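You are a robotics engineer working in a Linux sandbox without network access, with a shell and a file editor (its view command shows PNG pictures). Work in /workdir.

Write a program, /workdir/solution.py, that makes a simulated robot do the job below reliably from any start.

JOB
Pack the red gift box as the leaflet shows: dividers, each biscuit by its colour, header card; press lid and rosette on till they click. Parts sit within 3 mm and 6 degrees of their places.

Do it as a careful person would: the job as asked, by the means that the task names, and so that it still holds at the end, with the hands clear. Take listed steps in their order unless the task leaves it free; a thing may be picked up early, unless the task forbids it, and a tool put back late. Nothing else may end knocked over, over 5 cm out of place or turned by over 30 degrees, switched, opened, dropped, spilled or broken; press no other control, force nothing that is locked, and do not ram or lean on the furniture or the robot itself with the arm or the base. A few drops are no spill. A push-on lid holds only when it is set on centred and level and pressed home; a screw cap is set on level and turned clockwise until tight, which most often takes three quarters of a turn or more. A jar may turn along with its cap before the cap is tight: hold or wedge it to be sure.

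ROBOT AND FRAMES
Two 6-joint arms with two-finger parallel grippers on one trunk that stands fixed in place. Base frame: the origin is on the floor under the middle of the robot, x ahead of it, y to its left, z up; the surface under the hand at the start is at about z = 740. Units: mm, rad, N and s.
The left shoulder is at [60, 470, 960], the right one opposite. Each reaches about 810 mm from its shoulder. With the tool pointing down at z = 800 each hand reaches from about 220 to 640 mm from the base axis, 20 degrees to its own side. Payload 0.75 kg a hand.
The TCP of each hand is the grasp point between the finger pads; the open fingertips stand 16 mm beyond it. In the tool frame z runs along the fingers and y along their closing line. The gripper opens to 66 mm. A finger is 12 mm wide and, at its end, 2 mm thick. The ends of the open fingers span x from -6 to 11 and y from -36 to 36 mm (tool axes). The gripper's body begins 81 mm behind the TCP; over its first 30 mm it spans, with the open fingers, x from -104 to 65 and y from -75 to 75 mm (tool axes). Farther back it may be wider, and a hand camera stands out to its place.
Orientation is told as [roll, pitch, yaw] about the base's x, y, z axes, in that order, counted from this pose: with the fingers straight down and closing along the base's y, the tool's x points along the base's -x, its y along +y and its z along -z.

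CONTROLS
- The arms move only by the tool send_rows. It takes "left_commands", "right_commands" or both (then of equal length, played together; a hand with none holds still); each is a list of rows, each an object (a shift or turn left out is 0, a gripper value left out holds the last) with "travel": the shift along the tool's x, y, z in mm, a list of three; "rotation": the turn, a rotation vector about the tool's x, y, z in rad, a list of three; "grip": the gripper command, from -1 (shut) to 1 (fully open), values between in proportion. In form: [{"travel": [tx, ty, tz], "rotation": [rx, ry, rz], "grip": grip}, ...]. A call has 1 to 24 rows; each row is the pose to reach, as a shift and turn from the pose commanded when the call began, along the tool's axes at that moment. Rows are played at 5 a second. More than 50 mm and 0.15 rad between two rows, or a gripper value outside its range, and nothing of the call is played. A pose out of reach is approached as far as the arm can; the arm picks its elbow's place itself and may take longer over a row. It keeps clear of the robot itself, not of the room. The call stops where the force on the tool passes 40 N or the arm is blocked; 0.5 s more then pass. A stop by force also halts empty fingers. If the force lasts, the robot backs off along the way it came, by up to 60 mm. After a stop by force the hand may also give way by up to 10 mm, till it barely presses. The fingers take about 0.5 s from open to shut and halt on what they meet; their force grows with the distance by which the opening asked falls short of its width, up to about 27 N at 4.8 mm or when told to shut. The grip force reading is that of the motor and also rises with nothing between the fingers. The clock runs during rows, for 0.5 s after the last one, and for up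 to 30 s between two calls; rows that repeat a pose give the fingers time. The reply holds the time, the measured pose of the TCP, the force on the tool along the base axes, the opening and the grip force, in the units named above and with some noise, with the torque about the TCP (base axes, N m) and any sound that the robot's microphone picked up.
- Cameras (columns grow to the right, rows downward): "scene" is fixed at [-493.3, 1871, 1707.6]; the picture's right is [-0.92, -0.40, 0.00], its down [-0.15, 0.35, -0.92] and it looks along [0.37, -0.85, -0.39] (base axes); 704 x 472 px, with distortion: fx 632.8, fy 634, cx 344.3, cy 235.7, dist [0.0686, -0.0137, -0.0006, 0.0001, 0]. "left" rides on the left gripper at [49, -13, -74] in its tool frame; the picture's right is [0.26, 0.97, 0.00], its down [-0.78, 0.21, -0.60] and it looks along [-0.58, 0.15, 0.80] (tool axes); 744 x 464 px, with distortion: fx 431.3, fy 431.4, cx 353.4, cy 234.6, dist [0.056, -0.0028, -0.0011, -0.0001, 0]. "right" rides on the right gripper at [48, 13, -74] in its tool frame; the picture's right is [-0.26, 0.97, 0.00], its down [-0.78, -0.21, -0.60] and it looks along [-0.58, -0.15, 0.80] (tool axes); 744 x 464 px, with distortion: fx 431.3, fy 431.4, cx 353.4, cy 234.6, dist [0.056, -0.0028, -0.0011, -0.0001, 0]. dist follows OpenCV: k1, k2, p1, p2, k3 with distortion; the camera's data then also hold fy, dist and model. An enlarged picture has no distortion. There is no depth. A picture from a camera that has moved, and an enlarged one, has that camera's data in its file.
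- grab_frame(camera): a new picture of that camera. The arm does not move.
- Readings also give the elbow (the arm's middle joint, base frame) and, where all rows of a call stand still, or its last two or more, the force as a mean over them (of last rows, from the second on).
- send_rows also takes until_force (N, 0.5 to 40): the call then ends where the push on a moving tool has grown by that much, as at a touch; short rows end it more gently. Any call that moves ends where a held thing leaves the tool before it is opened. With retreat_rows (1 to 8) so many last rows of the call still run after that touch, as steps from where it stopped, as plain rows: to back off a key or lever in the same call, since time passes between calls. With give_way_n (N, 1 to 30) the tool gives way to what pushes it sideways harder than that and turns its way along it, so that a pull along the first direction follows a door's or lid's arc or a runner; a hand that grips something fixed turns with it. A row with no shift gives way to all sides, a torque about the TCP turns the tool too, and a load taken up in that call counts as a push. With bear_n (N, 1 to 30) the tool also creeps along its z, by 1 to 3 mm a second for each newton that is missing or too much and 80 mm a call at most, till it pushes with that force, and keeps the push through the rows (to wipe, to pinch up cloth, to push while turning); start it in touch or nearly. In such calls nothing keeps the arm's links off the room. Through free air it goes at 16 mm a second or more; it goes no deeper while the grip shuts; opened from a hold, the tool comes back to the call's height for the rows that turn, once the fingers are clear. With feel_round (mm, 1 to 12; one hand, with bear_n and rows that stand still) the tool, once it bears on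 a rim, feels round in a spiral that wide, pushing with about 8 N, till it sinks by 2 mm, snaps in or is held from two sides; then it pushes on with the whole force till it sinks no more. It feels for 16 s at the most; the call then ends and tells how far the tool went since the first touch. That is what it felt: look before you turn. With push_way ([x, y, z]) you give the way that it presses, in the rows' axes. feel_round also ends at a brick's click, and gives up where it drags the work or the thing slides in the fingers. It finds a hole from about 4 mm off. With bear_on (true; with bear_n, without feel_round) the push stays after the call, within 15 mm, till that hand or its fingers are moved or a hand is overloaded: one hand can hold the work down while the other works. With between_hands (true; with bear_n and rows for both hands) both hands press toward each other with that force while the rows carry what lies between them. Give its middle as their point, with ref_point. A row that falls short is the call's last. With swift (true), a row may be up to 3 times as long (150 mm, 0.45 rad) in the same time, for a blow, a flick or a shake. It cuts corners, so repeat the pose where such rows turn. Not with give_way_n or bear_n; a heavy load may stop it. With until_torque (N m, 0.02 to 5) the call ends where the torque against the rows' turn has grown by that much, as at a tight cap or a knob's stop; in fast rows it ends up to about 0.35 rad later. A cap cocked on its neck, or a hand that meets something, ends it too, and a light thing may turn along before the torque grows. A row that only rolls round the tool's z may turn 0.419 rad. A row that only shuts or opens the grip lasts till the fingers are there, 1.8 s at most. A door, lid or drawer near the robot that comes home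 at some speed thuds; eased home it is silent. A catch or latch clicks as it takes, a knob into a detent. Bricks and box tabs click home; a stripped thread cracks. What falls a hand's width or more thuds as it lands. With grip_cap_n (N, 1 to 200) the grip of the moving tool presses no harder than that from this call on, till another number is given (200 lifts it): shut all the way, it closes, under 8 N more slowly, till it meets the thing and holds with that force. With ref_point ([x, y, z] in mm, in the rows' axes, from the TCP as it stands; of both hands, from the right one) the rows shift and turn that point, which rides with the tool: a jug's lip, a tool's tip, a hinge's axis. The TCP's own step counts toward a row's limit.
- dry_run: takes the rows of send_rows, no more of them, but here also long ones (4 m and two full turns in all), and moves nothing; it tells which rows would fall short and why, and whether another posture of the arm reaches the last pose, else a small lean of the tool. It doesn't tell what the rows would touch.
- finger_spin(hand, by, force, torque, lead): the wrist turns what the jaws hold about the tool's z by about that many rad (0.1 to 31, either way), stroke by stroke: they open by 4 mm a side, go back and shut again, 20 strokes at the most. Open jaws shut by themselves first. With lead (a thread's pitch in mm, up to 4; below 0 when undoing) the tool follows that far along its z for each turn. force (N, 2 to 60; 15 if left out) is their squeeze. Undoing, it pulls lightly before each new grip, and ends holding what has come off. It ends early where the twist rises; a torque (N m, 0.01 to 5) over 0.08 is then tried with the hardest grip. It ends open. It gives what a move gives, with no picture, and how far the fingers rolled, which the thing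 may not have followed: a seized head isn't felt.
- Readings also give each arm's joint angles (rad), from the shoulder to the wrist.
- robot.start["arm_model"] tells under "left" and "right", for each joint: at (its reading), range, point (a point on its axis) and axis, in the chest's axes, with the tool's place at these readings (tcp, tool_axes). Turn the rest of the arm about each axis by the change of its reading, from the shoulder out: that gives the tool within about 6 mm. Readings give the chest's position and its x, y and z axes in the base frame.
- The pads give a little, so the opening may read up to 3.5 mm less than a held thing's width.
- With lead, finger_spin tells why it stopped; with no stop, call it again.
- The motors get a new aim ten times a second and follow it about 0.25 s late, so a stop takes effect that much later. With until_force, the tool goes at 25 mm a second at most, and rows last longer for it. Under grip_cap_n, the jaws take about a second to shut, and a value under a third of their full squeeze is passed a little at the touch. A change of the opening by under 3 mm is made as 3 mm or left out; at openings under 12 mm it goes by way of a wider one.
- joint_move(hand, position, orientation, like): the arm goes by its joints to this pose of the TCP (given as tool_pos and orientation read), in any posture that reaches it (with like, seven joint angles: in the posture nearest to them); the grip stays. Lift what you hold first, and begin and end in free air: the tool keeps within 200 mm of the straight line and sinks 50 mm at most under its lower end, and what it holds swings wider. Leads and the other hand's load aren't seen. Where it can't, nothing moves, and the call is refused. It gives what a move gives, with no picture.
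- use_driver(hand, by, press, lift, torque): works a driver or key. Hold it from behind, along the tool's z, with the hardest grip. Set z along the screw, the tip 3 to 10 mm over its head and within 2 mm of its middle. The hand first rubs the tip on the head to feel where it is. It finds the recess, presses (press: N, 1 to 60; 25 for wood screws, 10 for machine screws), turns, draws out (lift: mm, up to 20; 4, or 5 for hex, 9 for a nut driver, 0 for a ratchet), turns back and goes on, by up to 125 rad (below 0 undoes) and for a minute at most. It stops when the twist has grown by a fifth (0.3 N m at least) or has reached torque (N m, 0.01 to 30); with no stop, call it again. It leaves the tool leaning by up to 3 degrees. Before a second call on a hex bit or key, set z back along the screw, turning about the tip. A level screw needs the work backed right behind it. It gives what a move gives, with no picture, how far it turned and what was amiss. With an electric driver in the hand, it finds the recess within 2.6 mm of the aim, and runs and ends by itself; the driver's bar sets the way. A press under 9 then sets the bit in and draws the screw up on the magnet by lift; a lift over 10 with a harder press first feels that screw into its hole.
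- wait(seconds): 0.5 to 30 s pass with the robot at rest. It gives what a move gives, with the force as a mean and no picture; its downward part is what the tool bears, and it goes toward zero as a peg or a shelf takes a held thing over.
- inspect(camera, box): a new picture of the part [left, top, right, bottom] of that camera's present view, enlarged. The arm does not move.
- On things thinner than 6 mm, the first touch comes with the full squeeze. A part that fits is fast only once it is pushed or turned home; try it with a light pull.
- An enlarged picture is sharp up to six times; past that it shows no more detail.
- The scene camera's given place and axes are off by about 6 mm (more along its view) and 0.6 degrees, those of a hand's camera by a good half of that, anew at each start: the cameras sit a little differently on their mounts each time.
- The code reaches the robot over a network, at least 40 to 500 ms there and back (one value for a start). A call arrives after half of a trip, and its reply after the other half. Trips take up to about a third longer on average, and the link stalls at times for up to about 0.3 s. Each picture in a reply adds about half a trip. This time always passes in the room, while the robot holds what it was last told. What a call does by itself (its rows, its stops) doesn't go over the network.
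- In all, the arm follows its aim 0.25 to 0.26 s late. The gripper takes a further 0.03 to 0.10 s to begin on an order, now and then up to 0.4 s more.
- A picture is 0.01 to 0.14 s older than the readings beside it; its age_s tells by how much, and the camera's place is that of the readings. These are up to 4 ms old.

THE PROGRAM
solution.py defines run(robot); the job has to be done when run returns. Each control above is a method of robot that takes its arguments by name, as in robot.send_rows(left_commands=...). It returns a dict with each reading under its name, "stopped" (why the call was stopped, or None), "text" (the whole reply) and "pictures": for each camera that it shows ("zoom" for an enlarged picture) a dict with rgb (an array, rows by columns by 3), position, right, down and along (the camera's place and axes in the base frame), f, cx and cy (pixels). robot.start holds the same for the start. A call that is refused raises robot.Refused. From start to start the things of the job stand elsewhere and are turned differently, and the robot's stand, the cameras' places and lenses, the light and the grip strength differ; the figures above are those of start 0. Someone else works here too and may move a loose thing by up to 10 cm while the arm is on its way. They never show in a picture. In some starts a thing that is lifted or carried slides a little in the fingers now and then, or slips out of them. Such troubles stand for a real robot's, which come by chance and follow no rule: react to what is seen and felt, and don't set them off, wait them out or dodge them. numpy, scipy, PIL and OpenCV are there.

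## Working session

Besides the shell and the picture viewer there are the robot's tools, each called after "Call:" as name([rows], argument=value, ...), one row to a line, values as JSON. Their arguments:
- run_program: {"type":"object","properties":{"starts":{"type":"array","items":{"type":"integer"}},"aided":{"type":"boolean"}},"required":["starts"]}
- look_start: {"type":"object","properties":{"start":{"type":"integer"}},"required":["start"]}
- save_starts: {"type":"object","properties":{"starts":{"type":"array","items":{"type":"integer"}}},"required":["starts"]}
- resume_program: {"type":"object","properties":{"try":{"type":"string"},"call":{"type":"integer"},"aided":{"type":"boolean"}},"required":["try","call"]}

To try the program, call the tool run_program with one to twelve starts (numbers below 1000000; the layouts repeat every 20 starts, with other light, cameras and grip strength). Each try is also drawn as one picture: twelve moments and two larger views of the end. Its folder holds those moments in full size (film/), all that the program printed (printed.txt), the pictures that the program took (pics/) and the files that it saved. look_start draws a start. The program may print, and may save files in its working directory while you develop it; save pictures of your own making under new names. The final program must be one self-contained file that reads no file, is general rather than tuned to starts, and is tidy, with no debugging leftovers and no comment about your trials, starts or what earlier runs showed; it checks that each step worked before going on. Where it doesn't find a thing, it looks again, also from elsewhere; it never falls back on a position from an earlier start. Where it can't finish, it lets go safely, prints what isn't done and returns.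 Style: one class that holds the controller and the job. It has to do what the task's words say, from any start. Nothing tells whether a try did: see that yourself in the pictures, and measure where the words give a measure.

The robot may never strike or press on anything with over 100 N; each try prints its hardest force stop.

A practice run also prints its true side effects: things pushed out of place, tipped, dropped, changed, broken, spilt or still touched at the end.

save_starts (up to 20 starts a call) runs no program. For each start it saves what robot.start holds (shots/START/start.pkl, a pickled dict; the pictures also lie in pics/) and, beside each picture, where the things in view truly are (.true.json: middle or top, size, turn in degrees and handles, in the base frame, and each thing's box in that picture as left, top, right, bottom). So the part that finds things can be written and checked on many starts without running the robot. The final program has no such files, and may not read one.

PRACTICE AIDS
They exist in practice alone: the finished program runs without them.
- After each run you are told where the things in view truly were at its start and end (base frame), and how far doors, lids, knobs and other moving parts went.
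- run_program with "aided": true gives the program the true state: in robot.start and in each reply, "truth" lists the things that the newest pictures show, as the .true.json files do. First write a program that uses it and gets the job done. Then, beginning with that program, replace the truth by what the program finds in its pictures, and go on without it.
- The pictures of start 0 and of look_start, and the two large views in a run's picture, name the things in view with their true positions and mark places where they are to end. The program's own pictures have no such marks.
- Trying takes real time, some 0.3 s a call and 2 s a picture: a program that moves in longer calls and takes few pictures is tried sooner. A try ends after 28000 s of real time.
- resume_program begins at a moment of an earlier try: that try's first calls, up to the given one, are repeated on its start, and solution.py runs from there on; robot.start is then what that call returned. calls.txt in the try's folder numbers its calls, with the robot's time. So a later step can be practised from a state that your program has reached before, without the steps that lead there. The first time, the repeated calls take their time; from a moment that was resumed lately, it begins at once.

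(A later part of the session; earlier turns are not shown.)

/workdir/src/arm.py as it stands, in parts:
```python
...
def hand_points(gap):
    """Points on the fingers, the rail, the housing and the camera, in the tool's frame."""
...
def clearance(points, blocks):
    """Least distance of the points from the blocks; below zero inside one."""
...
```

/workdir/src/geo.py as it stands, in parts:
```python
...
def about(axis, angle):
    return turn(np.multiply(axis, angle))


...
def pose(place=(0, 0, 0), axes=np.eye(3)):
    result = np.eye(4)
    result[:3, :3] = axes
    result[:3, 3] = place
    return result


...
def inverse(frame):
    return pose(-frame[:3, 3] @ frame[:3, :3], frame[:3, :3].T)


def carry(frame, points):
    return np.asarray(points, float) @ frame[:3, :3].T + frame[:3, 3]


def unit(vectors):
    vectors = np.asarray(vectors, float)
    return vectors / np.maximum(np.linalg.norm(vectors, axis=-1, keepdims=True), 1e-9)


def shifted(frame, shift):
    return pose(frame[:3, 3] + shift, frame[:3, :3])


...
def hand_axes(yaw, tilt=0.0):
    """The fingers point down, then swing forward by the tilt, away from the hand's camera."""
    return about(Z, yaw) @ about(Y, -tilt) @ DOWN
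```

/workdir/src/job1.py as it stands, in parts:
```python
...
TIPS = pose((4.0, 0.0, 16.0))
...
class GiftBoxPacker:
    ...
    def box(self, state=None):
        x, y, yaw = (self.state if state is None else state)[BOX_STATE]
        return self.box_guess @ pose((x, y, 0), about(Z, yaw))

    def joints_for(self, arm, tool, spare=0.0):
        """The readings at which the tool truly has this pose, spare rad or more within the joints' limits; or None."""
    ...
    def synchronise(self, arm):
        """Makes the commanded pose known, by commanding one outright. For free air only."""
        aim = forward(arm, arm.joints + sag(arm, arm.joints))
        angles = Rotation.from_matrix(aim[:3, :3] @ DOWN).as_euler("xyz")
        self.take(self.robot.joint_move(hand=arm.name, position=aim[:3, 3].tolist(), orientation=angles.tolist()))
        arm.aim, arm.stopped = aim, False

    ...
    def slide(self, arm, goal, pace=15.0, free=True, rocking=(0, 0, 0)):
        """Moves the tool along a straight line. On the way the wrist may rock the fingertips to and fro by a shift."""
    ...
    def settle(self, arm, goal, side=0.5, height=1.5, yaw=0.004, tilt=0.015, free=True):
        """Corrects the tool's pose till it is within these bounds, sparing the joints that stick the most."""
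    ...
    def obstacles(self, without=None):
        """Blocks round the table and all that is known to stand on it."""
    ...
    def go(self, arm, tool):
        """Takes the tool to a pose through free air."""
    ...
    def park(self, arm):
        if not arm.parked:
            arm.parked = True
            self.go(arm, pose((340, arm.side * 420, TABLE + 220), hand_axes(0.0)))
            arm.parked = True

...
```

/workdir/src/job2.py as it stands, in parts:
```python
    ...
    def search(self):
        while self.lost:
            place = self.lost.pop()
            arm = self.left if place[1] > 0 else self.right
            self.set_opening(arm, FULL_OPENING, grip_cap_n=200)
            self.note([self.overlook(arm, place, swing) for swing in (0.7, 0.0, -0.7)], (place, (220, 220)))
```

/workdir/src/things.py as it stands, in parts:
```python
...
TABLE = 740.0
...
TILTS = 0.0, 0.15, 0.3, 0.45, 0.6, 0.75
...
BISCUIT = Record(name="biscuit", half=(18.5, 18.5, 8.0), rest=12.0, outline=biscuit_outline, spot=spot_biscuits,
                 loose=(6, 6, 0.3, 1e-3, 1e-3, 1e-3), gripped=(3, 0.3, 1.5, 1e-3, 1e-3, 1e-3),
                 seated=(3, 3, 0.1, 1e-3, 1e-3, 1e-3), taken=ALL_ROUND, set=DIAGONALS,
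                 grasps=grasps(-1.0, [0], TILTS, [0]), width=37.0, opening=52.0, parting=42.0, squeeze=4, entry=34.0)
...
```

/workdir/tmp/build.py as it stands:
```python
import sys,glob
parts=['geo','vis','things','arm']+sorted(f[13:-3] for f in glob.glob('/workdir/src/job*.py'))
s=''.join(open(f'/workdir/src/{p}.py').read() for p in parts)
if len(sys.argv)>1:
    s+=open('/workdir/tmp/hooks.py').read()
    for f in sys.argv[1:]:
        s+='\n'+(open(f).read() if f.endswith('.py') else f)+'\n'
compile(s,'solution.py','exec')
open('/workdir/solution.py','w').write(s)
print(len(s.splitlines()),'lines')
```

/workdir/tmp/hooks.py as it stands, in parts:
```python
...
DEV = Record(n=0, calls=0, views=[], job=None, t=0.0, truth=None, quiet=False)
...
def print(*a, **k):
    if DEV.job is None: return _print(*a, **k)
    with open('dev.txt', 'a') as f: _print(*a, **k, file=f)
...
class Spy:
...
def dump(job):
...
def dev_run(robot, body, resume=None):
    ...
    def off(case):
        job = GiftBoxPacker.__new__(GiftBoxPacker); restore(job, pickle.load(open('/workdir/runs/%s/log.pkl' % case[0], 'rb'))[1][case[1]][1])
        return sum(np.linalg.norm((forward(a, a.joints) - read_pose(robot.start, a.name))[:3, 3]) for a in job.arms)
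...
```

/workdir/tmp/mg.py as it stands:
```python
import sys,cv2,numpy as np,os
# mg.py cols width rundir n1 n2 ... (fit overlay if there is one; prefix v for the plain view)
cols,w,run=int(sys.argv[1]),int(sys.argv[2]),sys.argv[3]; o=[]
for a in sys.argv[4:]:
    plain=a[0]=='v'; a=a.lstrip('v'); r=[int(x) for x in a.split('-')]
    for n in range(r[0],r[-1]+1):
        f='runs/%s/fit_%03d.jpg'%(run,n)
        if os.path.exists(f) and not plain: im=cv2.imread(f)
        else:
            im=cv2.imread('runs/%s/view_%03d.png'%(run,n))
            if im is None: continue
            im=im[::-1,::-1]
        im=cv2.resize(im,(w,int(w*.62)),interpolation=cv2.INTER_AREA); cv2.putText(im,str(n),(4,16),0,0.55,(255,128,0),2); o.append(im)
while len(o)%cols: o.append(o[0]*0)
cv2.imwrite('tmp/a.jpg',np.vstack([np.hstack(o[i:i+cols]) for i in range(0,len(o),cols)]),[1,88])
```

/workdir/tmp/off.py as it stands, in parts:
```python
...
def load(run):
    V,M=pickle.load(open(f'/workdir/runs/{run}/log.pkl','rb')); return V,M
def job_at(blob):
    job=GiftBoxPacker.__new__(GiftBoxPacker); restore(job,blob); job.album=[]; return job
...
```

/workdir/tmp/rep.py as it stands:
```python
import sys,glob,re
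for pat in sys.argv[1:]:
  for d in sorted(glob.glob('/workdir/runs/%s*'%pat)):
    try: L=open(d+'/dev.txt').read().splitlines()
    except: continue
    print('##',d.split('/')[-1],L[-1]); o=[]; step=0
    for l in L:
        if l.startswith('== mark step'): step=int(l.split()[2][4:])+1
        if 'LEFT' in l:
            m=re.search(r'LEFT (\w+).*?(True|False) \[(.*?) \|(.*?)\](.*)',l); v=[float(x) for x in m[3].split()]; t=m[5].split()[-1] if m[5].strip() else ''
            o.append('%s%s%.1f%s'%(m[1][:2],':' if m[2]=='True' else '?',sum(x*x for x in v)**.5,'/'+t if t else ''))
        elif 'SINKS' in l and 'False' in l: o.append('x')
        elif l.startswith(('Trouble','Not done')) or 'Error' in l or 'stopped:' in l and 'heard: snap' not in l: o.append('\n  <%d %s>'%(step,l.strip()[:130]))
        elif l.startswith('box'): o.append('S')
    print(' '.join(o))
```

```bash
cd /workdir; ls runs | tail -3; cat runs/033*/dev.txt | cut -c1-170 | head -120
```

```text
031_start3
032_start27
033_start20
   fit sight_box<examine v0 73/78 rest 0/0 s6 93%
   fit sight_box<examine v1 77/77 rest 0/0 s3 101%
   sight True v0 54/46 rest 233/394 s5 120% in box [-46.3 71.2 12.0 | 0.0 -0.0 -45.0] 
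   sight True v0 53/72 rest 237/395 s1 73% in box [-47.3 23.5 11.9 | 0.0 0.0 -45.0] 
   sight True v0 84/94 rest 239/398 s1 88% in box [0.5 71.5 12.0 | -0.0 -0.0 -45.0] 
   sight True v0 74/93 rest 239/398 s1 81% in box [-0.2 25.1 11.9 | 0.0 -0.0 -45.0] 
   sight True v0 75/94 rest 241/398 s1 81% in box [49.0 73.7 12.1 | -0.0 0.0 -45.0] 
   sight True v0 54/98 rest 242/398 s0 51% in box [48.5 26.2 12.0 | -0.0 -0.0 -45.0] 
   EXAM brown True [1.7 -0.8 0.0 | 0.0 -0.0 -45.0] TRUE [1.1 0.0 0.0] 1.1
   EXAM pink True [0.7 -0.5 -0.1 | 0.0 0.0 -45.0] TRUE [0.0 0.0 0.0] 0.1
   EXAM pink True [0.5 -0.5 -0.0 | -0.0 -0.0 -45.0] TRUE [48.1 2.0 0.0] 48.1
   EXAM green True [-0.2 1.1 -0.1 | 0.0 -0.0 -45.0] TRUE [0.0 1.0 0.0] 1.0
   EXAM green True [1.0 1.7 0.1 | -0.0 0.0 -45.0] TRUE [0.1 2.0 0.0] 2.0
   EXAM white True [0.5 2.2 -0.0 | -0.0 -0.0 -45.0] TRUE [0.0 2.0 0.0] 2.0
   fit sight_box<touch v2 38/38 rest 0/0 s2 103%
   slide True [-1.0 -0.9 0.1 | 0.0 0.2 0.2] [-11. -11.  -0.] gap 0.0 call 724
   settle 0 True [-1.0 -0.9 0.1 | 0.0 0.2 0.2]
   slide True [0.6 -1.1 0.8 | -0.1 -0.1 0.2] [-6. -5. -0.] gap 0.0 call 725
   slide True [0.2 0.4 2.0 | 0.2 -0.1 0.1] [3. 4. 1.] gap 0.0 call 726
   slide True [0.8 -0.5 2.8 | -0.0 -0.2 -0.3] [-12. -11.   0.] gap 0.0 call 727
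   slide True [1.7 0.6 4.4 | 0.3 -0.2 -0.1] [1. 2. 2.] gap 0.0 call 728
   settle 7 False [1.2 0.3 1.2 | -0.3 0.4 -0.0]
   slide True [-0.2 -2.6 -10.1 | -0.8 0.5 -0.1] [-3. -4. -5.] gap 0.0 call 736
   STROKE white [-0.46 -2.15  0.  ] 17
   fit sight_box<examine v3 78/82 rest 0/0 s3 94%
   fit sight_box<examine v4 79/79 rest 0/0 s1 101%
   sight True v3 56/49 rest 225/423 s5 115% in box [-46.4 71.2 12.0 | 0.0 -0.0 -45.0] 
   sight True v3 54/70 rest 227/416 s2 77% in box [-47.7 23.6 12.0 | 0.0 0.0 -45.0] 
   sight True v3 93/95 rest 225/413 s1 91% in box [0.2 71.5 12.0 | -0.0 -0.0 -45.0] 
   sight True v3 66/85 rest 226/410 s0 79% in box [-0.5 24.9 12.0 | 0.0 -0.0 -45.0] 
   sight True v3 72/98 rest 227/410 s0 74% in box [48.9 73.5 12.1 | -0.0 0.0 -45.0] 
   sight True v3 51/87 rest 228/410 s1 51% in box [49.9 24.2 12.0 | -0.0 -0.0 0.0] 
   EXAM brown True [1.6 -0.8 0.0 | 0.0 -0.0 -45.0] TRUE [1.0 -0.0 0.0] 1.0
   EXAM pink True [0.3 -0.4 -0.0 | 0.0 0.0 -45.0] TRUE [-0.0 -0.0 0.0] 0.0
   EXAM pink True [0.2 -0.5 -0.0 | -0.0 -0.0 -45.0] TRUE [48.0 2.0 0.0] 48.0
   EXAM green True [-0.5 0.9 -0.0 | 0.0 -0.0 -45.0] TRUE [-0.0 1.0 0.0] 1.0
   EXAM green True [0.9 1.5 0.1 | -0.0 0.0 -45.0] TRUE [-0.0 2.0 0.0] 2.0
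   EXAM white True [1.9 0.2 -0.0 | -0.0 -0.0 0.0] TRUE [2.0 -1.0 0.0] 2.2
   fit sight_box<examine v5 99/98 rest 0/0 s2 102%
   fit sight_box<examine v6 93/95 rest 0/0 s4 99%
   sight True v5 55/54 rest 287/479 s4 104% in box [-48.6 -23.8 12.0 | 0.0 -0.0 -45.0] 
   sight True v5 55/79 rest 289/477 s3 65% in box [-48.7 -71.7 12.0 | 0.0 0.0 -45.0] 
   sight True v5 56/87 rest 287/477 s1 64% in box [-0.5 -23.2 11.9 | -0.0 0.0 -45.0] 
   sight True v5 83/113 rest 287/477 s1 73% in box [-1.6 -69.1 12.1 | -0.0 -0.0 -45.0] 
   sight True v5 78/113 rest 289/476 s0 67% in box [47.0 -22.8 12.1 | 0.0 0.0 -45.0] 
   sight True v5 58/88 rest 288/477 s0 64% in box [47.8 -70.6 12.1 | 0.0 0.0 45.0] 
   EXAM green True [-0.6 0.2 -0.0 | 0.0 -0.0 -45.0] TRUE [-1.0 1.0 0.0] 1.4
   EXAM white True [-0.7 0.3 -0.0 | 0.0 0.0 -45.0] TRUE [0.0 1.0 0.0] 1.0
   EXAM white True [-0.5 0.8 -0.1 | -0.0 0.0 -45.0] TRUE [-1.0 2.0 0.0] 2.2
   EXAM brown True [-1.6 2.9 0.1 | -0.0 -0.0 -45.0] TRUE [-2.0 2.0 0.0] 2.8
   EXAM brown True [-1.0 1.2 0.1 | 0.0 0.0 -45.0] TRUE [-1.0 4.0 0.0] 4.1
   EXAM pink True [-0.2 1.4 0.1 | 0.0 0.0 45.0] TRUE [0.0 1.0 0.0] 1.0
   fit sight_box<touch v7 51/51 rest 0/0 s1 102%
   slide True [0.1 0.2 -0.7 | 0.0 0.0 -0.0] [ 3.  4. -0.] gap 0.0 call 757
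   settle 0 True [0.1 0.2 -0.7 | 0.0 0.0 -0.0]
   slide True [0.0 0.1 0.1 | 0.1 0.0 -0.2] [5. 4. 1.] gap 0.0 call 758
   slide True [-0.2 0.2 1.2 | 0.0 -0.1 0.0] [-8. -8. -0.] gap 0.0 call 759
   slide True [1.6 -0.3 1.3 | 0.3 -0.1 -0.3] [-5. -6.  1.] gap 0.0 call 760
   slide True [1.1 0.4 2.6 | 0.1 -0.3 -0.0] [-4. -3.  2.] gap 0.0 call 761
   settle 7 False [1.4 -1.1 0.1 | -0.1 0.1 -0.4]
   slide True [-0.4 -0.7 -6.3 | -0.3 0.4 -0.1] [ 6.  6. -3.] gap 0.0 call 769
   STROKE brown [ 1.65 -2.91 -0.  ] 17
   fit sight_box<examine v8 98/98 rest 0/0 s2 101%
   fit sight_box<examine v9 93/95 rest 0/0 s3 99%
   sight True v8 56/52 rest 287/470 s3 110% in box [-48.6 -23.9 12.0 | 0.0 -0.0 -45.0] 
   sight True v8 59/68 rest 288/469 s1 84% in box [-48.7 -71.6 12.0 | 0.0 0.0 -45.0] 
   sight True v8 63/80 rest 291/470 s1 74% in box [-0.4 -23.6 11.8 | -0.0 0.0 -45.0] 
   sight True v8 81/114 rest 291/470 s2 70% in box [-1.7 -69.6 12.0 | -0.0 0.0 0.0] 
   sight True v8 75/111 rest 291/470 s0 68% in box [47.0 -22.0 12.1 | 0.0 0.0 -45.0] 
   sight True v8 54/84 rest 291/472 s0 65% in box [47.8 -70.3 12.1 | 0.0 0.0 45.0] 
   EXAM green True [-0.6 0.1 -0.0 | 0.0 -0.0 -45.0] TRUE [-1.0 1.0 0.0] 1.4
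   EXAM white True [-0.7 0.4 -0.0 | 0.0 0.0 -45.0] TRUE [0.0 1.0 0.0] 1.0
   EXAM white True [-0.4 0.4 -0.2 | -0.0 0.0 -45.0] TRUE [-1.0 2.0 0.0] 2.2
   EXAM brown True [-1.7 2.4 0.0 | -0.0 0.0 0.0] TRUE [-2.0 2.0 0.0] 2.8
   EXAM brown True [-1.0 2.0 0.1 | 0.0 0.0 -45.0] TRUE [-1.0 4.0 0.0] 4.1
   EXAM pink True [-0.2 1.7 0.1 | 0.0 0.0 45.0] TRUE [0.0 1.0 0.0] 1.0
   fit sight_box<touch v10 51/51 rest 0/0 s1 102%
   slide True [-0.8 0.0 -1.5 | -0.1 0.3 -0.0] [-1. -0. -2.] gap 0.0 call 782
   settle 0 True [-0.8 0.0 -1.5 | -0.1 0.3 -0.0]
   slide True [0.2 0.2 1.0 | 0.1 -0.2 0.1] [-2. -1.  0.] gap 0.0 call 783
   slide True [0.8 -1.3 1.7 | -0.0 0.1 -0.1] [ 0. -0.  0.] gap 0.0 call 784
   settle 6 True [0.1 -0.2 0.7 | -0.1 0.1 -0.1]
   slide True [-0.8 -0.3 -5.0 | -0.3 0.5 0.2] [ 2.  2. -3.] gap 0.0 call 791
   STROKE brown [ 1.7  -2.39 -0.  ] 14
   fit sight_box<touch v11 26/26 rest 0/0 s0 105%
   slide True [0.3 -1.8 0.1 | -0.1 0.3 0.0] [ -9. -10.   0.] gap 0.0 call 796
   settle 3 True [0.3 -0.5 -0.3 | 0.1 -0.0 -0.2]
   slide True [0.6 0.4 1.1 | 0.1 -0.2 0.2] [-7. -5. -0.] gap 0.0 call 800
   slide True [0.5 -1.0 0.9 | -0.2 -0.1 0.0] [1. 1. 1.] gap 0.0 call 801
   slide True [0.6 -0.3 2.2 | 0.0 -0.1 0.0] [-9. -9.  2.] gap 0.0 call 802
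   settle 7 True [0.4 -0.0 1.8 | -0.4 0.3 -0.4]
   slide True [-1.7 -2.6 -7.7 | -0.7 0.6 0.1] [ 0. -0. -4.] gap 0.0 call 810
   STROKE brown [ 0.99 -2.05 -0.  ] 19
   fit sight_box<examine v12 97/97 rest 0/0 s1 101%
   fit sight_box<examine v13 94/95 rest 0/0 s2 100%
   sight True v12 59/57 rest 303/485 s3 104% in box [-48.7 -23.8 12.0 | 0.0 -0.0 -45.0] 
   sight True v12 64/70 rest 304/482 s1 88% in box [-48.9 -71.5 12.0 | 0.0 0.0 -45.0] 
   sight True v12 64/94 rest 304/480 s1 63% in box [-0.4 -23.7 11.8 | 0.0 0.0 -45.0] 
   sight True v12 79/112 rest 301/481 s2 68% in box [-1.7 -69.4 12.0 | -0.0 0.0 0.0] 
   sight False v12 49/127 rest 302/481 s0 32% in box [48.0 -24.0 12.0 | 0.0 0.0 0.0] 
   sight True v12 64/89 rest 302/481 s0 71% in box [47.7 -70.5 12.1 | 0.0 0.0 45.0] 
   EXAM green True [-0.7 0.2 -0.0 | 0.0 -0.0 -45.0] TRUE [-1.0 0.8 0.0] 1.3
   EXAM white True [-0.9 0.5 -0.0 | 0.0 0.0 -45.0] TRUE [0.0 0.8 0.0] 0.8
   EXAM white True [-0.4 0.3 -0.2 | 0.0 0.0 -45.0] TRUE [-1.0 1.8 0.0] 2.1
   EXAM brown True [-1.7 2.6 0.0 | -0.0 0.0 0.0] TRUE [-2.0 1.8 0.0] 2.7
   EXAM brown False [0.0 0.0 0.0 | 0.0 0.0 0.0] TRUE [-3.0 5.8 0.0] 6.5
   EXAM pink True [-0.3 1.5 0.1 | 0.0 0.0 45.0] TRUE [0.0 0.8 0.0] 0.8
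   fit sight_box<touch v14 51/51 rest 0/0 s1 102%
   slide True [-0.4 0.3 0.4 | 0.1 0.0 -0.0] [ 0.  1. -0.] gap 0.0 call 823
   settle 0 True [-0.4 0.3 0.4 | 0.1 0.0 -0.0]
   slide True [-0.0 -0.9 0.2 | -0.0 0.1 -0.0] [-2. -1. -1.] gap 0.0 call 824
   slide True [0.9 0.6 1.3 | 0.2 -0.2 -0.0] [-1. -1.  1.] gap 0.0 call 825
   slide True [0.1 -0.2 1.3 | -0.0 0.0 -0.0] [1. 0. 2.] gap 0.0 call 826
   settle 7 False [0.8 -1.3 0.5 | 0.1 0.3 -0.3]
   slide True [-2.1 -1.2 -6.7 | -0.4 0.5 0.2] [-1.  1. -4.] gap 0.0 call 834
   STROKE brown [ 1.66 -2.57 -0.  ] 16
   fit sight_box<examine v15 97/97 rest 0/0 s2 101%
   fit sight_box<examine v16 94/96 rest 0/0 s3 99%
   sight True v15 56/56 rest 289/479 s4 102% in box [-48.6 -23.8 12.0 | 0.0 -0.0 -45.0] 
   sight True v15 57/65 rest 282/475 s1 82% in box [-48.7 -71.8 11.9 | 0.0 0.0 -45.0] 
```

```bash
cd /workdir; cat runs/033*/dev.txt | cut -c1-170 | tail -n +121 | grep -v "sight True\|slide\|fit s"; python tmp/mg.py 2 760 runs/033_start20 v5 v6 v15 v16
```

```text
   EXAM green True [-0.6 0.2 -0.0 | 0.0 -0.0 -45.0] TRUE [-1.0 0.8 0.0] 1.3
   EXAM white True [-0.7 0.2 -0.1 | 0.0 0.0 -45.0] TRUE [0.0 0.8 0.0] 0.8
   EXAM white True [-0.5 0.6 -0.2 | 0.0 0.0 -45.0] TRUE [-1.0 1.8 0.0] 2.1
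   EXAM brown True [-1.0 1.6 0.0 | -0.0 0.0 0.0] TRUE [-1.0 0.8 0.0] 1.2
   EXAM brown True [-2.5 0.6 -0.0 | 0.0 0.0 -0.0] TRUE [-3.0 5.8 0.0] 6.5
   EXAM pink True [-0.2 1.3 0.1 | 0.0 0.0 45.0] TRUE [0.0 0.8 0.0] 0.8
   settle 2 True [-0.1 -0.2 -0.9 | 0.0 0.1 0.1]
   settle 6 True [-0.2 -0.4 -0.0 | 0.3 0.0 -0.0]
   STROKE brown [ 2.51 -0.57  0.  ] 19
   EXAM green True [-0.8 0.1 -0.0 | 0.0 -0.0 -45.0] TRUE [-1.0 0.8 0.0] 1.2
   EXAM white True [-0.8 0.5 -0.1 | 0.0 0.0 -45.0] TRUE [0.0 0.8 0.0] 0.8
   EXAM white True [0.1 -0.6 -0.3 | 0.0 0.0 -45.0] TRUE [-1.0 1.8 0.0] 2.1
   EXAM brown True [-1.0 1.5 0.1 | -0.0 0.0 0.0] TRUE [-1.0 0.8 0.0] 1.2
   EXAM brown True [-4.0 0.9 -0.0 | 0.0 -0.0 -0.0] TRUE [-4.0 4.8 0.0] 6.3
   EXAM pink True [-0.4 1.4 0.1 | 0.0 0.0 45.0] TRUE [0.0 0.8 0.0] 0.8
   settle 2 True [-0.3 -0.6 -0.1 | 0.3 -0.1 -0.0]
   settle 7 False [1.2 -0.6 0.1 | 0.5 -0.9 -0.5]
   STROKE brown [ 3.96 -0.89  0.  ] 20
   EXAM green True [-0.6 0.0 0.0 | 0.0 -0.0 -45.0] TRUE [-1.0 0.8 0.0] 1.2
   EXAM white True [-0.6 0.3 -0.1 | 0.0 0.0 -45.0] TRUE [0.1 0.8 0.0] 0.8
   EXAM white True [0.1 -0.8 -0.3 | 0.0 0.0 -45.0] TRUE [-1.0 1.8 0.0] 2.0
   EXAM brown True [-0.9 1.5 0.1 | -0.0 0.0 0.0] TRUE [-0.9 0.8 0.0] 1.2
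   EXAM brown True [-0.4 0.3 -0.0 | 0.0 0.0 -0.0] TRUE [-2.0 6.8 0.0] 7.1
   EXAM pink True [-0.2 1.7 0.1 | 0.0 0.0 45.0] TRUE [0.1 0.8 0.0] 0.8
calls 897 views 23 cpu 19[ WARN:0@0.013] global loadsave.cpp:275 findDecoder imread_('runs/runs/033_start20/view_005.png'): can't open/read file: check file path/integrity
[ WARN:0@0.013] global loadsave.cpp:275 findDecoder imread_('runs/runs/033_start20/view_006.png'): can't open/read file: check file path/integrity
[ WARN:0@0.013] global loadsave.cpp:275 findDecoder imread_('runs/runs/033_start20/view_015.png'): can't open/read file: check file path/integrity
[ WARN:0@0.013] global loadsave.cpp:275 findDecoder imread_('runs/runs/033_start20/view_016.png'): can't open/read file: check file path/integrity
Traceback (most recent call last):
  File "/workdir/tmp/mg.py", line 15, in <module>
    cv2.imwrite('tmp/a.jpg',np.vstack([np.hstack(o[i:i+cols]) for i in range(0,len(o),cols)]),[1,88])
                            ~~~~~~~~~^^^^^^^^^^^^^^^^^^^^^^^^^^^^^^^^^^^^^^^^^^^^^^^^^^^^^^^^
ValueError: need at least one array to concatenate
```

View /workdir/tmp/a.jpg

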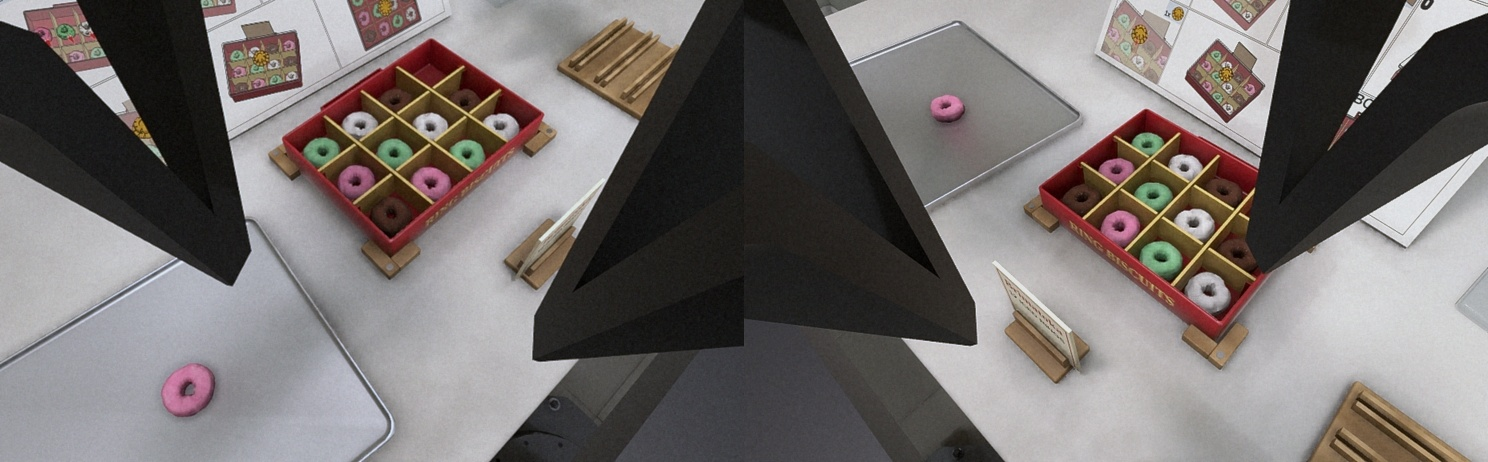

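```bash
cd /workdir; python tmp/mg.py 2 760 033_start20 v5 v6 v15 v16
```

```text
(no output)
```

View /workdir/tmp/a.jpg

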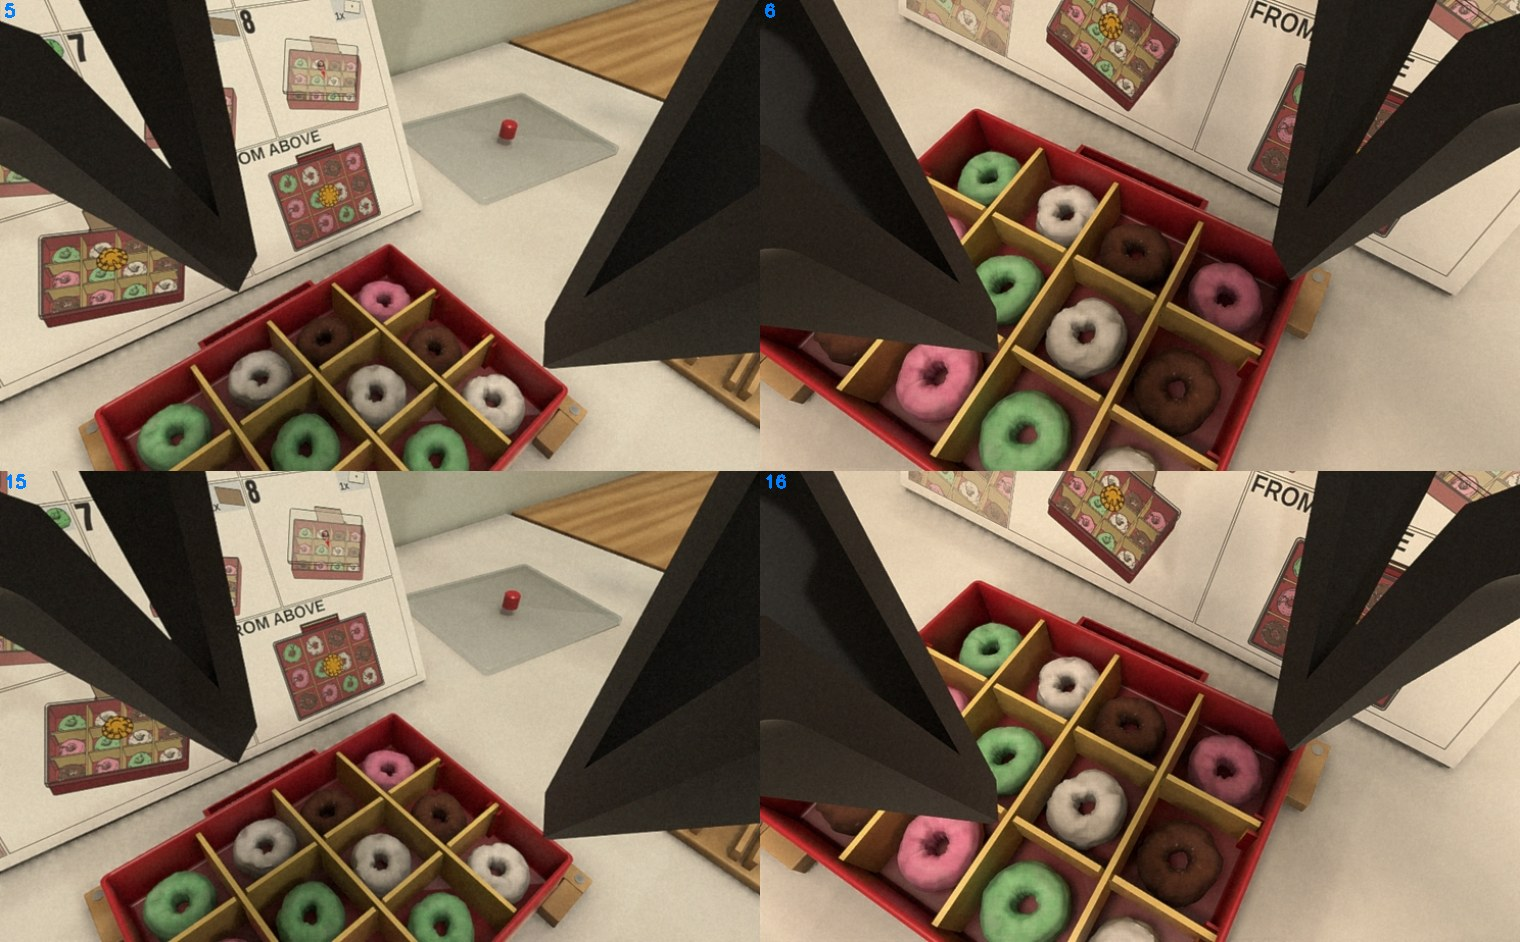

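```bash
cd /workdir; awk '/mark step14/,/mark step15/' runs/031_start20/dev.txt | cut -c1-190; python tmp/rep.py 031
```

```text
== mark step14 call 589 t 1113 view 184 cpu 87
PICK biscuit brown left cost 4.7 at [450.29 153.  ] offset 0.0 tilt 0.60 call 589 view 184
   sight True v184 39/39 rest 160/219 s10 103% in box [3.0 205.7 12.0 | -0.0 0.0 -119.9] 
   slide True [0.6 -0.1 -1.7 | 0.0 -0.1 0.0] [ 4. -4. -2.] gap 51.6 call 595
   settle 0 True [0.6 -0.1 -1.7 | 0.0 -0.1 0.0]
   slide True [0.5 -0.5 -0.0 | -0.2 -0.2 0.1] [ 6. -3. -2.] gap 51.6 call 596
   settle 0 True [0.5 -0.5 -0.0 | -0.2 -0.2 0.1]
   slide True [-0.6 1.4 -3.4 | 0.5 0.2 -0.1] [ 7. -3. -3.] gap 36.2 call 598
   sight True v185 93/99 rest 145/247 s4 95% in box [50.0 -23.8 61.0 | -0.1 -0.2 -45.0] in hand [-1.0 0.1 -0.1 | 0.0 -0.0 -0.0]
   slide True [-0.5 0.7 1.1 | -0.1 0.2 0.2] [-10.  12.  -1.] gap 36.2 call 605
   settle 0 True [-0.5 0.7 1.1 | -0.1 0.2 0.2]
   sight True v187 86/101 rest 133/214 s9 85% in box [47.1 -22.9 47.6 | -0.3 0.0 -44.9] in hand [-0.8 0.1 -0.5 | 0.0 -0.0 -0.0]
   slide True [0.3 1.1 -0.2 | 0.2 -0.1 0.0] [-2.  3.  0.] gap 36.2 call 608
   settle 7 False [-0.8 1.9 -5.1 | -0.3 -0.3 -0.2]
   slide True [-1.7 1.5 -4.7 | 0.4 0.5 0.0] [-1.  2. -1.] gap 42.3 call 617
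   sight True v189 44/44 rest 179/260 s8 103% in box [47.4 -22.6 12.1 | 0.0 -0.0 -45.0] 
   LEFT brown True [-0.6 1.4 0.1 | 0.0 -0.0 0.0] TRUE [-1.0 4.0 0.0] 4.1
== mark step15 call 620 t 1174 view 191 cpu 90
## 031_start18 calls 335 views 160 cpu 128
S lo:0.3 x x x x x 
  <1 Trouble: the long divider does not go in> x x x x x 
  <1 Trouble: the long divider does not go in> lo:0.1 
  <2 Trouble: the short divider is not seen in the hand> 
  <2 Trouble: the short divider is not seen in the hand> 
  <2 Trouble: the short divider is not seen in the hand> 
  <2 Trouble: the short divider is not seen in the hand> 
  <2 Trouble: the short divider could not be set down> 
  <2 call 331 send_rows stopped: stopped in row 3 (right hand): the force on the tool changed by as much as was asked; the commanded po> 
  <2 Not done: short divider, short divider, short divider, brown biscuit, pink biscuit, green biscuit, white biscuit, pink biscuit, gr>
## 031_start20 calls 916 views 280 cpu 144
S lo:0.3 lo:0.3 
  <2 call 144 send_rows stopped: stopped in row 1 (right hand): the force on the tool passed its limit at 40 N (the readings are from a> sh:0.7/0.0 x x sh:1.8/0.1 x sh:0.4/0.2 br:2.5/1.5 pi:1.8/0.9 gr:1.2/1.0 wh:3.7/0.1 pi:2.0/47.0 gr:0.4/1.0 wh:0.6/1.4 br:1.7/1.6 gr:1.6/1.0 wh:1.5/1.1 br:1.5/4.1 S pi:0.9/0.9 x x x ca:1.9 li:0.8 
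  <19 Trouble: 31 is not a number from 1 to 30> 
  <19 Trouble: the rosette is not seen in the hand> 
  <19 Trouble: the rosette is not seen in the hand> ro:2.1
## 031_start26 calls 1272 views 399 cpu 183
S lo:0.4 lo:1.4 sh:1.2/0.4 sh:1.6/0.0 sh:1.3/0.8 br:0.6/0.9 pi:1.2/47.8 gr:0.2/1.1 wh:2.8/1.3 pi:1.9/1.8 gr:0.7/2.0 wh:0.5/1.4 
  <12 call 518 send_rows stopped: stopped in row 4 (right hand): the held thing left the tool; the commanded pose is now the measured on> 
  <12 Trouble: the biscuit is not between the fingers> S br:1.7/0.7 gr:1.3/0.9 wh:1.5/2.7 br:0.7/2.0 pi:1.3/0.1 ca:0.4 li:0.6 
  <19 Trouble: 31 is not a number from 1 to 30> x x x x x 
  <19 Trouble: the rosette does not click home> x x 
  <19 call 938 send_rows stopped: stopped in row 12 (right hand): the force on the tool passed its limit at 40 N (the readings are from > x x x 
  <19 Trouble: the rosette does not click home> 
  <19 call 970 send_rows stopped: stopped in row 6 (right hand): the force on the tool passed its limit at 40 N (the readings are from a> x 
  <19 Trouble: the rosette is not between the fingers> S S S S S S S S S 
  <19 Trouble: no rosette could be brought to its place> 
  <19 Not done: rosette>
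## 031_start27 calls 553 views 254 cpu 175
S x x x lo:0.4 lo:0.4 sh:0.3/0.3 x x x x x 
  <2 Trouble: the short divider does not go in> x x x 
  <2 Trouble: the short divider is not seen in the hand> x x x x x 
  <2 Trouble: the short divider does not go in> x sh:2.8 
  <3 Trouble: the short divider is not seen in the hand> 
  <3 Trouble: the short divider is not seen in the hand> 
  <3 Trouble: the short divider is not seen in the hand> 
  <3 Trouble: the short divider is not seen in the hand> 
  <3 Trouble: the short divider could not be set down> 
  <3 call 549 send_rows stopped: stopped in row 2 (right hand): the force on the tool changed by as much as was asked; the commanded po> 
  <3 Not done: short divider, short divider, brown biscuit, pink biscuit, green biscuit, white biscuit, pink biscuit, green biscuit, wh>
## 031_start3 calls 745 views 215 cpu 107
S lo:0.1 lo:1.2 sh:0.4/0.7 sh:0.5/0.3 sh:0.9/0.4 br:0.6/1.6 pi:1.3/1.5 gr:0.8/1.4 wh:0.4/0.7 pi:0.9/46.4 gr:0.8/0.8 wh:1.0/0.8 br:1.2/0.4 gr:1.1/1.0 wh:0.3/0.2 br:0.3/0.1 pi:0.7/0.3 ca:2.2 
  <18 Trouble: the lid is not where it was> S li:0.9 ro:3.0
```

```bash
cd /workdir; cat > tmp/b1.py <<'E'
import re,sys,glob
for d in sorted(sum((glob.glob('runs/%s*'%p) for p in sys.argv[1:]),[])):
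    print('##',d)
    L=open(d+'/dev.txt').read().splitlines()
    for i,l in enumerate(L):
        if l.startswith('PICK'): p=l
        if 'LEFT' in l and 'biscuit' in p:
            j=max(k for k in range(i) if 'settle' in L[k]); s=max(k for k in range(j) if 'sight' in L[k])
            m=re.search(r'biscuit (\w+) (\w+) cost (\S+).*tilt (\S+)',p)
            print(m[1][:2],m[2][0],m[3],m[4],'|',re.search(r'in box \[(.*?)\|',L[s])[1],'hand',re.search(r'in hand \[(.*?)\|',L[s])[1],'|',L[j].strip()[7:].split('|')[0],'| est',re.search(r'\[(.*?)\|',l)[1],l[l.find('TRUE'):])
E
python tmp/b1.py 031_start20 031_start26 031_start3
cat > tmp/p3.py <<'E'
exec(open('tmp/off.py').read())
V,M=load('031_start3'); job=job_at(M['step16'][1])
job.things=[t for t in job.things if t.kind is not BISCUIT]
blocks=job.obstacles()
for gap in (42,39,37):
  for x,y in ((0,24),(48,24),(48,72)):
    o=[]
    for tilt in TILTS:
        g=pose((0,0,-1),hand_axes(0,tilt))
        f=lambda r:clearance(carry(job.box()@pose((x,y,12+r),about(Z,np.pi/4))@g@inverse(TIPS),hand_points(gap)),blocks)
        o.append('%d/%d'%(next(r for r in range(-3,40) if f(r-1)>1.5),next(r for r in range(-3,40) if f(r)>0)))
    print(gap,x,y,o)
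E
python tmp/p3.py
```

```text
## runs/031_start20
br l 1.7 0.15 | -47.6 72.0 46.8  hand 0.3 -0.0 1.2  | 7 True [0.0 0.1 -1.4  | est 1.7 -1.8 0.0  TRUE [1.3 -0.8 0.0] 1.5
pi l 2.0 0.30 | -48.8 23.6 47.4  hand -0.1 0.0 -0.6  | 1 True [-0.3 0.3 0.4  | est 1.3 -1.3 -0.1  TRUE [0.0 -0.9 0.0] 0.9
gr l 3.0 0.45 | -48.5 -24.8 48.2  hand 0.9 0.5 3.4  | 6 True [-0.3 0.1 -1.1  | est -0.6 -1.0 -0.0  TRUE [-1.0 -0.1 0.0] 1.0
wh l 4.9 0.60 | -47.7 -71.9 47.2  hand 5.1 -0.4 -3.5  | 7 True [-0.6 0.6 -1.7  | est 2.8 -2.4 -0.0  TRUE [-0.1 0.1 0.0] 0.1
pi l 1.9 0.30 | -0.1 72.5 45.9  hand 1.2 -0.1 -1.1  | 1 True [-0.3 0.4 1.2  | est 0.5 -1.9 -0.0  TRUE [-47.0 -1.0 0.0] 47.0
gr l 2.0 0.30 | 0.3 24.3 46.3  hand 0.1 0.3 -0.6  | 7 True [-0.1 0.4 -1.6  | est -0.3 -0.3 -0.1  TRUE [-1.0 -0.0 0.0] 1.0
wh l 4.0 0.45 | 0.1 -24.3 47.7  hand 0.5 -0.2 -0.6  | 1 True [-0.2 -0.0 0.3  | est -0.6 0.1 -0.0  TRUE [-0.9 1.0 0.0] 1.4
br l 5.4 0.75 | -1.1 -71.7 47.3  hand 0.7 -0.1 0.2  | 7 False [-1.6 0.7 -2.2  | est -1.6 0.7 0.0  TRUE [-1.3 1.0 0.0] 1.6
gr l 2.3 0.30 | 49.0 71.5 49.1  hand 1.4 0.0 -1.4  | 5 True [-0.4 0.1 -0.1  | est 1.0 -1.3 0.1  TRUE [-0.0 1.0 0.0] 1.0
wh l 3.7 0.45 | 47.9 23.4 47.3  hand 0.5 -0.2 -0.9  | 0 True [-0.0 0.5 1.1  | est 0.9 1.2 -0.0  TRUE [-0.0 1.1 0.0] 1.1
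br l 4.7 0.60 | 47.1 -22.9 47.6  hand -0.8 0.1 -0.5  | 7 False [-0.8 1.9 -5.1  | est -0.6 1.4 0.1  TRUE [-1.0 4.0 0.0] 4.1
pi r 2.0 0.30 | 48.1 -71.1 45.2  hand -2.7 -0.3 0.6  | 2 True [0.2 0.4 -1.3  | est 0.2 0.9 0.1  TRUE [-0.2 0.9 0.0] 0.9
## runs/031_start26
br l 2.3 0.30 | -48.8 72.1 47.7  hand -0.5 -0.2 -0.1  | 4 True [0.4 -0.1 0.5  | est 0.4 -0.4 -0.1  TRUE [0.9 -0.3 0.0] 0.9
pi l 2.9 0.45 | -47.4 24.3 46.3  hand 2.5 0.1 -2.0  | 6 True [0.1 0.4 1.7  | est -0.2 -1.2 -0.1  TRUE [1.0 47.8 0.0] 47.8
gr l 5.2 0.60 | -47.8 -23.7 42.8  hand -0.0 -0.2 1.8  | 1 True [-0.0 0.2 1.9  | est 0.2 -0.0 -0.0  TRUE [1.0 -0.3 0.0] 1.1
wh r 7.8 0.75 | -48.5 -71.3 43.9  hand 1.6 0.3 1.2  | 4 True [-0.3 -0.3 -1.0  | est -2.8 -0.1 -0.0  TRUE [0.1 -1.3 0.0] 1.3
pi l 2.9 0.45 | 0.5 70.8 44.7  hand 1.4 0.2 -1.2  | 1 True [0.3 -0.3 1.1  | est 1.8 0.5 0.0  TRUE [1.8 -0.2 0.0] 1.8
gr l 4.4 0.60 | -0.2 23.7 46.5  hand -1.4 -0.4 0.8  | 0 True [0.0 -0.3 1.2  | est 0.6 0.4 0.0  TRUE [0.9 1.8 0.0] 2.0
wh r 2.2 0.30 | 1.0 -25.0 46.8  hand -3.5 -0.1 1.5  | 2 True [0.2 -0.3 0.3  | est 0.5 0.0 -0.0  TRUE [1.1 0.8 0.0] 1.4
br r 4.5 0.15 | 1.3 -71.5 47.0  hand -0.7 -0.1 4.2  | 3 True [-0.4 -0.5 -1.1  | est -1.2 -1.2 -0.0  TRUE [-0.7 -0.2 0.0] 0.7
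gr l 5.0 0.60 | 48.0 72.8 45.5  hand -0.5 -0.1 0.1  | 7 False [-1.3 0.7 -4.0  | est -0.9 1.0 -0.0  TRUE [-0.2 0.9 0.0] 0.9
wh l 5.8 0.75 | 48.5 24.9 46.7  hand 3.6 -0.1 -1.6  | 7 False [-1.9 0.9 -5.0  | est -1.3 0.7 0.0  TRUE [-2.5 1.0 0.0] 2.7
br r 4.8 0.45 | 47.7 -24.4 43.4  hand -1.2 0.6 4.7  | 1 True [0.0 0.0 1.2  | est 0.7 -0.1 -0.0  TRUE [1.7 1.0 0.0] 2.0
pi r 3.8 0.60 | 48.4 -72.5 44.4  hand 0.4 -0.1 -2.9  | 0 True [0.1 -0.2 0.1  | est 1.1 -0.6 0.0  TRUE [-0.1 0.0 0.0] 0.1
## runs/031_start3
br l 2.1 0.30 | -48.7 71.9 47.1  hand 0.0 -0.1 1.0  | 2 True [0.3 0.2 -0.4  | est 0.5 -0.4 -0.1  TRUE [1.5 0.5 0.0] 1.6
pi r 2.1 0.30 | -47.5 25.2 45.7  hand -1.7 -0.1 -0.6  | 7 True [0.2 -0.7 -1.2  | est -0.1 -1.3 -0.1  TRUE [-0.8 -1.3 0.0] 1.5
gr r 2.7 0.45 | -47.2 -24.3 46.0  hand -0.1 0.1 -1.8  | 2 True [-0.2 -0.0 -1.5  | est -0.4 0.7 -0.0  TRUE [-1.2 0.7 0.0] 1.4
wh r 2.6 0.45 | -48.9 -72.0 44.6  hand 0.2 0.4 0.2  | 4 True [-0.3 -0.2 -0.9  | est -0.2 -0.4 -0.0  TRUE [-0.5 -0.5 0.0] 0.7
pi l 2.4 0.30 | -0.7 71.8 45.9  hand 1.9 -0.2 -0.1  | 7 False [-1.1 1.3 -4.8  | est 0.7 -0.5 -0.1  TRUE [-46.4 0.6 0.0] 46.4
gr l 3.3 0.45 | 1.0 24.6 47.8  hand 0.4 0.1 0.5  | 0 True [0.2 0.1 0.2  | est -0.7 -0.4 -0.1  TRUE [-0.8 0.2 0.0] 0.8
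wh l 5.4 0.75 | 0.2 -24.5 47.9  hand 2.9 -0.2 0.4  | 0 True [0.5 -0.2 1.2  | est 0.4 -0.9 0.0  TRUE [0.8 0.2 0.0] 0.8
br r 4.4 0.60 | 0.4 -71.8 44.1  hand -0.4 -0.1 -0.1  | 0 True [0.5 0.1 0.7  | est 1.2 -0.1 0.0  TRUE [0.4 0.2 0.0] 0.4
gr l 3.9 0.45 | 48.2 71.2 46.7  hand 0.4 0.2 0.1  | 7 True [-0.2 0.7 -1.0  | est -0.6 0.9 -0.0  TRUE [0.4 0.9 0.0] 1.0
wh l 4.8 0.60 | 47.9 23.8 48.8  hand 0.0 -0.1 -0.4  | 4 True [0.3 0.4 0.2  | est -0.3 0.1 0.0  TRUE [0.2 -0.1 0.0] 0.2
br r 2.9 0.45 | 46.7 -24.8 43.8  hand 2.4 -0.4 3.8  | 1 True [-0.3 -0.2 -2.0  | est -0.2 0.2 0.0  TRUE [-0.1 0.0 0.0] 0.1
pi r 4.8 0.60 | 46.7 -71.4 45.1  hand -0.9 0.0 1.0  | 0 True [0.2 -0.5 -0.9  | est 0.7 0.2 -0.0  TRUE [-0.3 0.0 0.0] 0.3
42 0 24 ['19/15', '20/15', '21/18', '22/19', '23/20', '24/22']
42 48 24 ['24/19', '22/16', '21/18', '22/19', '23/20', '24/22']
42 48 72 ['24/19', '22/16', '21/18', '22/19', '23/20', '24/22']
39 0 24 ['17/12', '19/15', '20/16', '22/17', '23/19', '24/20']
39 48 24 ['22/17', '20/15', '20/16', '22/17', '23/19', '24/20']
39 48 72 ['22/17', '20/15', '20/16', '22/17', '23/19', '24/20']
37 0 24 ['17/12', '17/12', '18/16', '21/17', '22/19', '24/20']
37 48 24 ['21/17', '18/13', '18/16', '21/17', '22/19', '24/20']
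37 48 72 ['21/17', '18/13', '18/16', '21/17', '22/19', '24/20']
```

```bash
cd /workdir; ls runs/031_start20 | grep -v "fit_\|view_" | head; sed -n '606,618p' runs/031_start20/calls.txt | cut -c1-400; grep -c "settle 7 False" runs/031*/dev.txt; grep -c "settle" runs/031*/dev.txt; grep -h "settle" runs/031*/dev.txt | awk '{print $2,$3}' | sort | uniq -c; grep -h "settle 7 False" runs/031*/dev.txt | head -40
```

```text
calls.txt
dev.txt
film
film.png
log.pkl
pics
printed.txt
solution.py
606 1154.2 s inspect
607 1154.7 s inspect
608 1157.3 s send_rows
609 1158.8 s send_rows
610 1160.4 s send_rows
611 1162.0 s send_rows
612 1163.5 s send_rows
613 1165.1 s send_rows
614 1166.7 s send_rows
615 1168.2 s send_rows
616 1169.8 s send_rows
617 1172.4 s send_rows
618 1173.5 s send_rows
runs/031_start18/dev.txt:0
runs/031_start20/dev.txt:2
runs/031_start26/dev.txt:3
runs/031_start27/dev.txt:1
runs/031_start3/dev.txt:2
runs/031_start18/dev.txt:30
runs/031_start20/dev.txt:101
runs/031_start26/dev.txt:118
runs/031_start27/dev.txt:52
runs/031_start3/dev.txt:83
    127 0 True
    116 1 True
     51 2 True
     29 3 True
     16 4 True
     17 5 True
      6 6 True
      8 7 False
     14 7 True
   settle 7 False [-1.6 0.7 -2.2 | -0.3 0.3 -0.6]
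   settle 7 False [-0.8 1.9 -5.1 | -0.3 -0.3 -0.2]
   settle 7 False [-1.3 0.7 -4.0 | -0.2 -0.2 -0.0]
   settle 7 False [-1.9 0.9 -5.0 | -0.7 -0.6 -0.0]
   settle 7 False [1.9 1.1 3.2 | 0.0 0.0 -0.3]
   settle 7 False [-1.4 -1.6 -1.6 | -0.2 0.2 -0.1]
   settle 7 False [-1.1 1.3 -4.8 | -0.1 0.1 -0.1]
   settle 7 False [0.3 0.2 2.6 | 0.5 -0.2 0.0]
```

```bash
cd /workdir; cat > tmp/exp.py <<'E'
def body(job):
    rng=np.random.default_rng(0); arm=job.left
    for a in job.arms: job.synchronise(a)
    job.park(job.right); job.park(arm)
    log=[]; _f=job.follow
    def follow(arm,way,*a,**k):
        b=arm.joints.copy(); r=_f(arm,way,*a,**k); log.append((b,way[-1],arm.joints.copy(),arm.lead.copy()))
        if DEV.verbose: print('     want',np.round(1000*(way[-1]-b),1),'got',np.round(1000*(arm.joints-b),1))
        return r
    job.follow=follow; DEV.verbose=False
    for x,y,tilt in ((490,-78,0.6),(440,-126,0.75),(490,-30,0.45),(440,20,0.3)):
        base=pose((x,y,TABLE+32),hand_axes(-np.pi/4,tilt))@inverse(TIPS)
        q=job.joints_for(arm,base); base=shifted(base,[0,0,90]); d=unit((base[:3,3]-arm.base[:3,3])*(1,1,0))
        base=shifted(base,-18*d); print('joints',q,job.joints_for(arm,base))
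        job.go(arm,shifted(base,30*Z))
        for i in range(4):
            goal=shifted(base,rng.normal(0,2,3)); DEV.verbose=False
            job.slide(arm,shifted(goal,14*Z)); job.slide(arm,goal,6.0); DEV.verbose=True
            job.settle(arm,goal,0.5,2.5,0.03,0.03,free=False)
        DEV.verbose=False
    print(arm.lead*1000); pickle.dump(log,open('f.pkl','wb'))
def run(robot): dev_run(robot,body)
E
python tmp/build.py tmp/exp.py
```

```text
2048 lines
```

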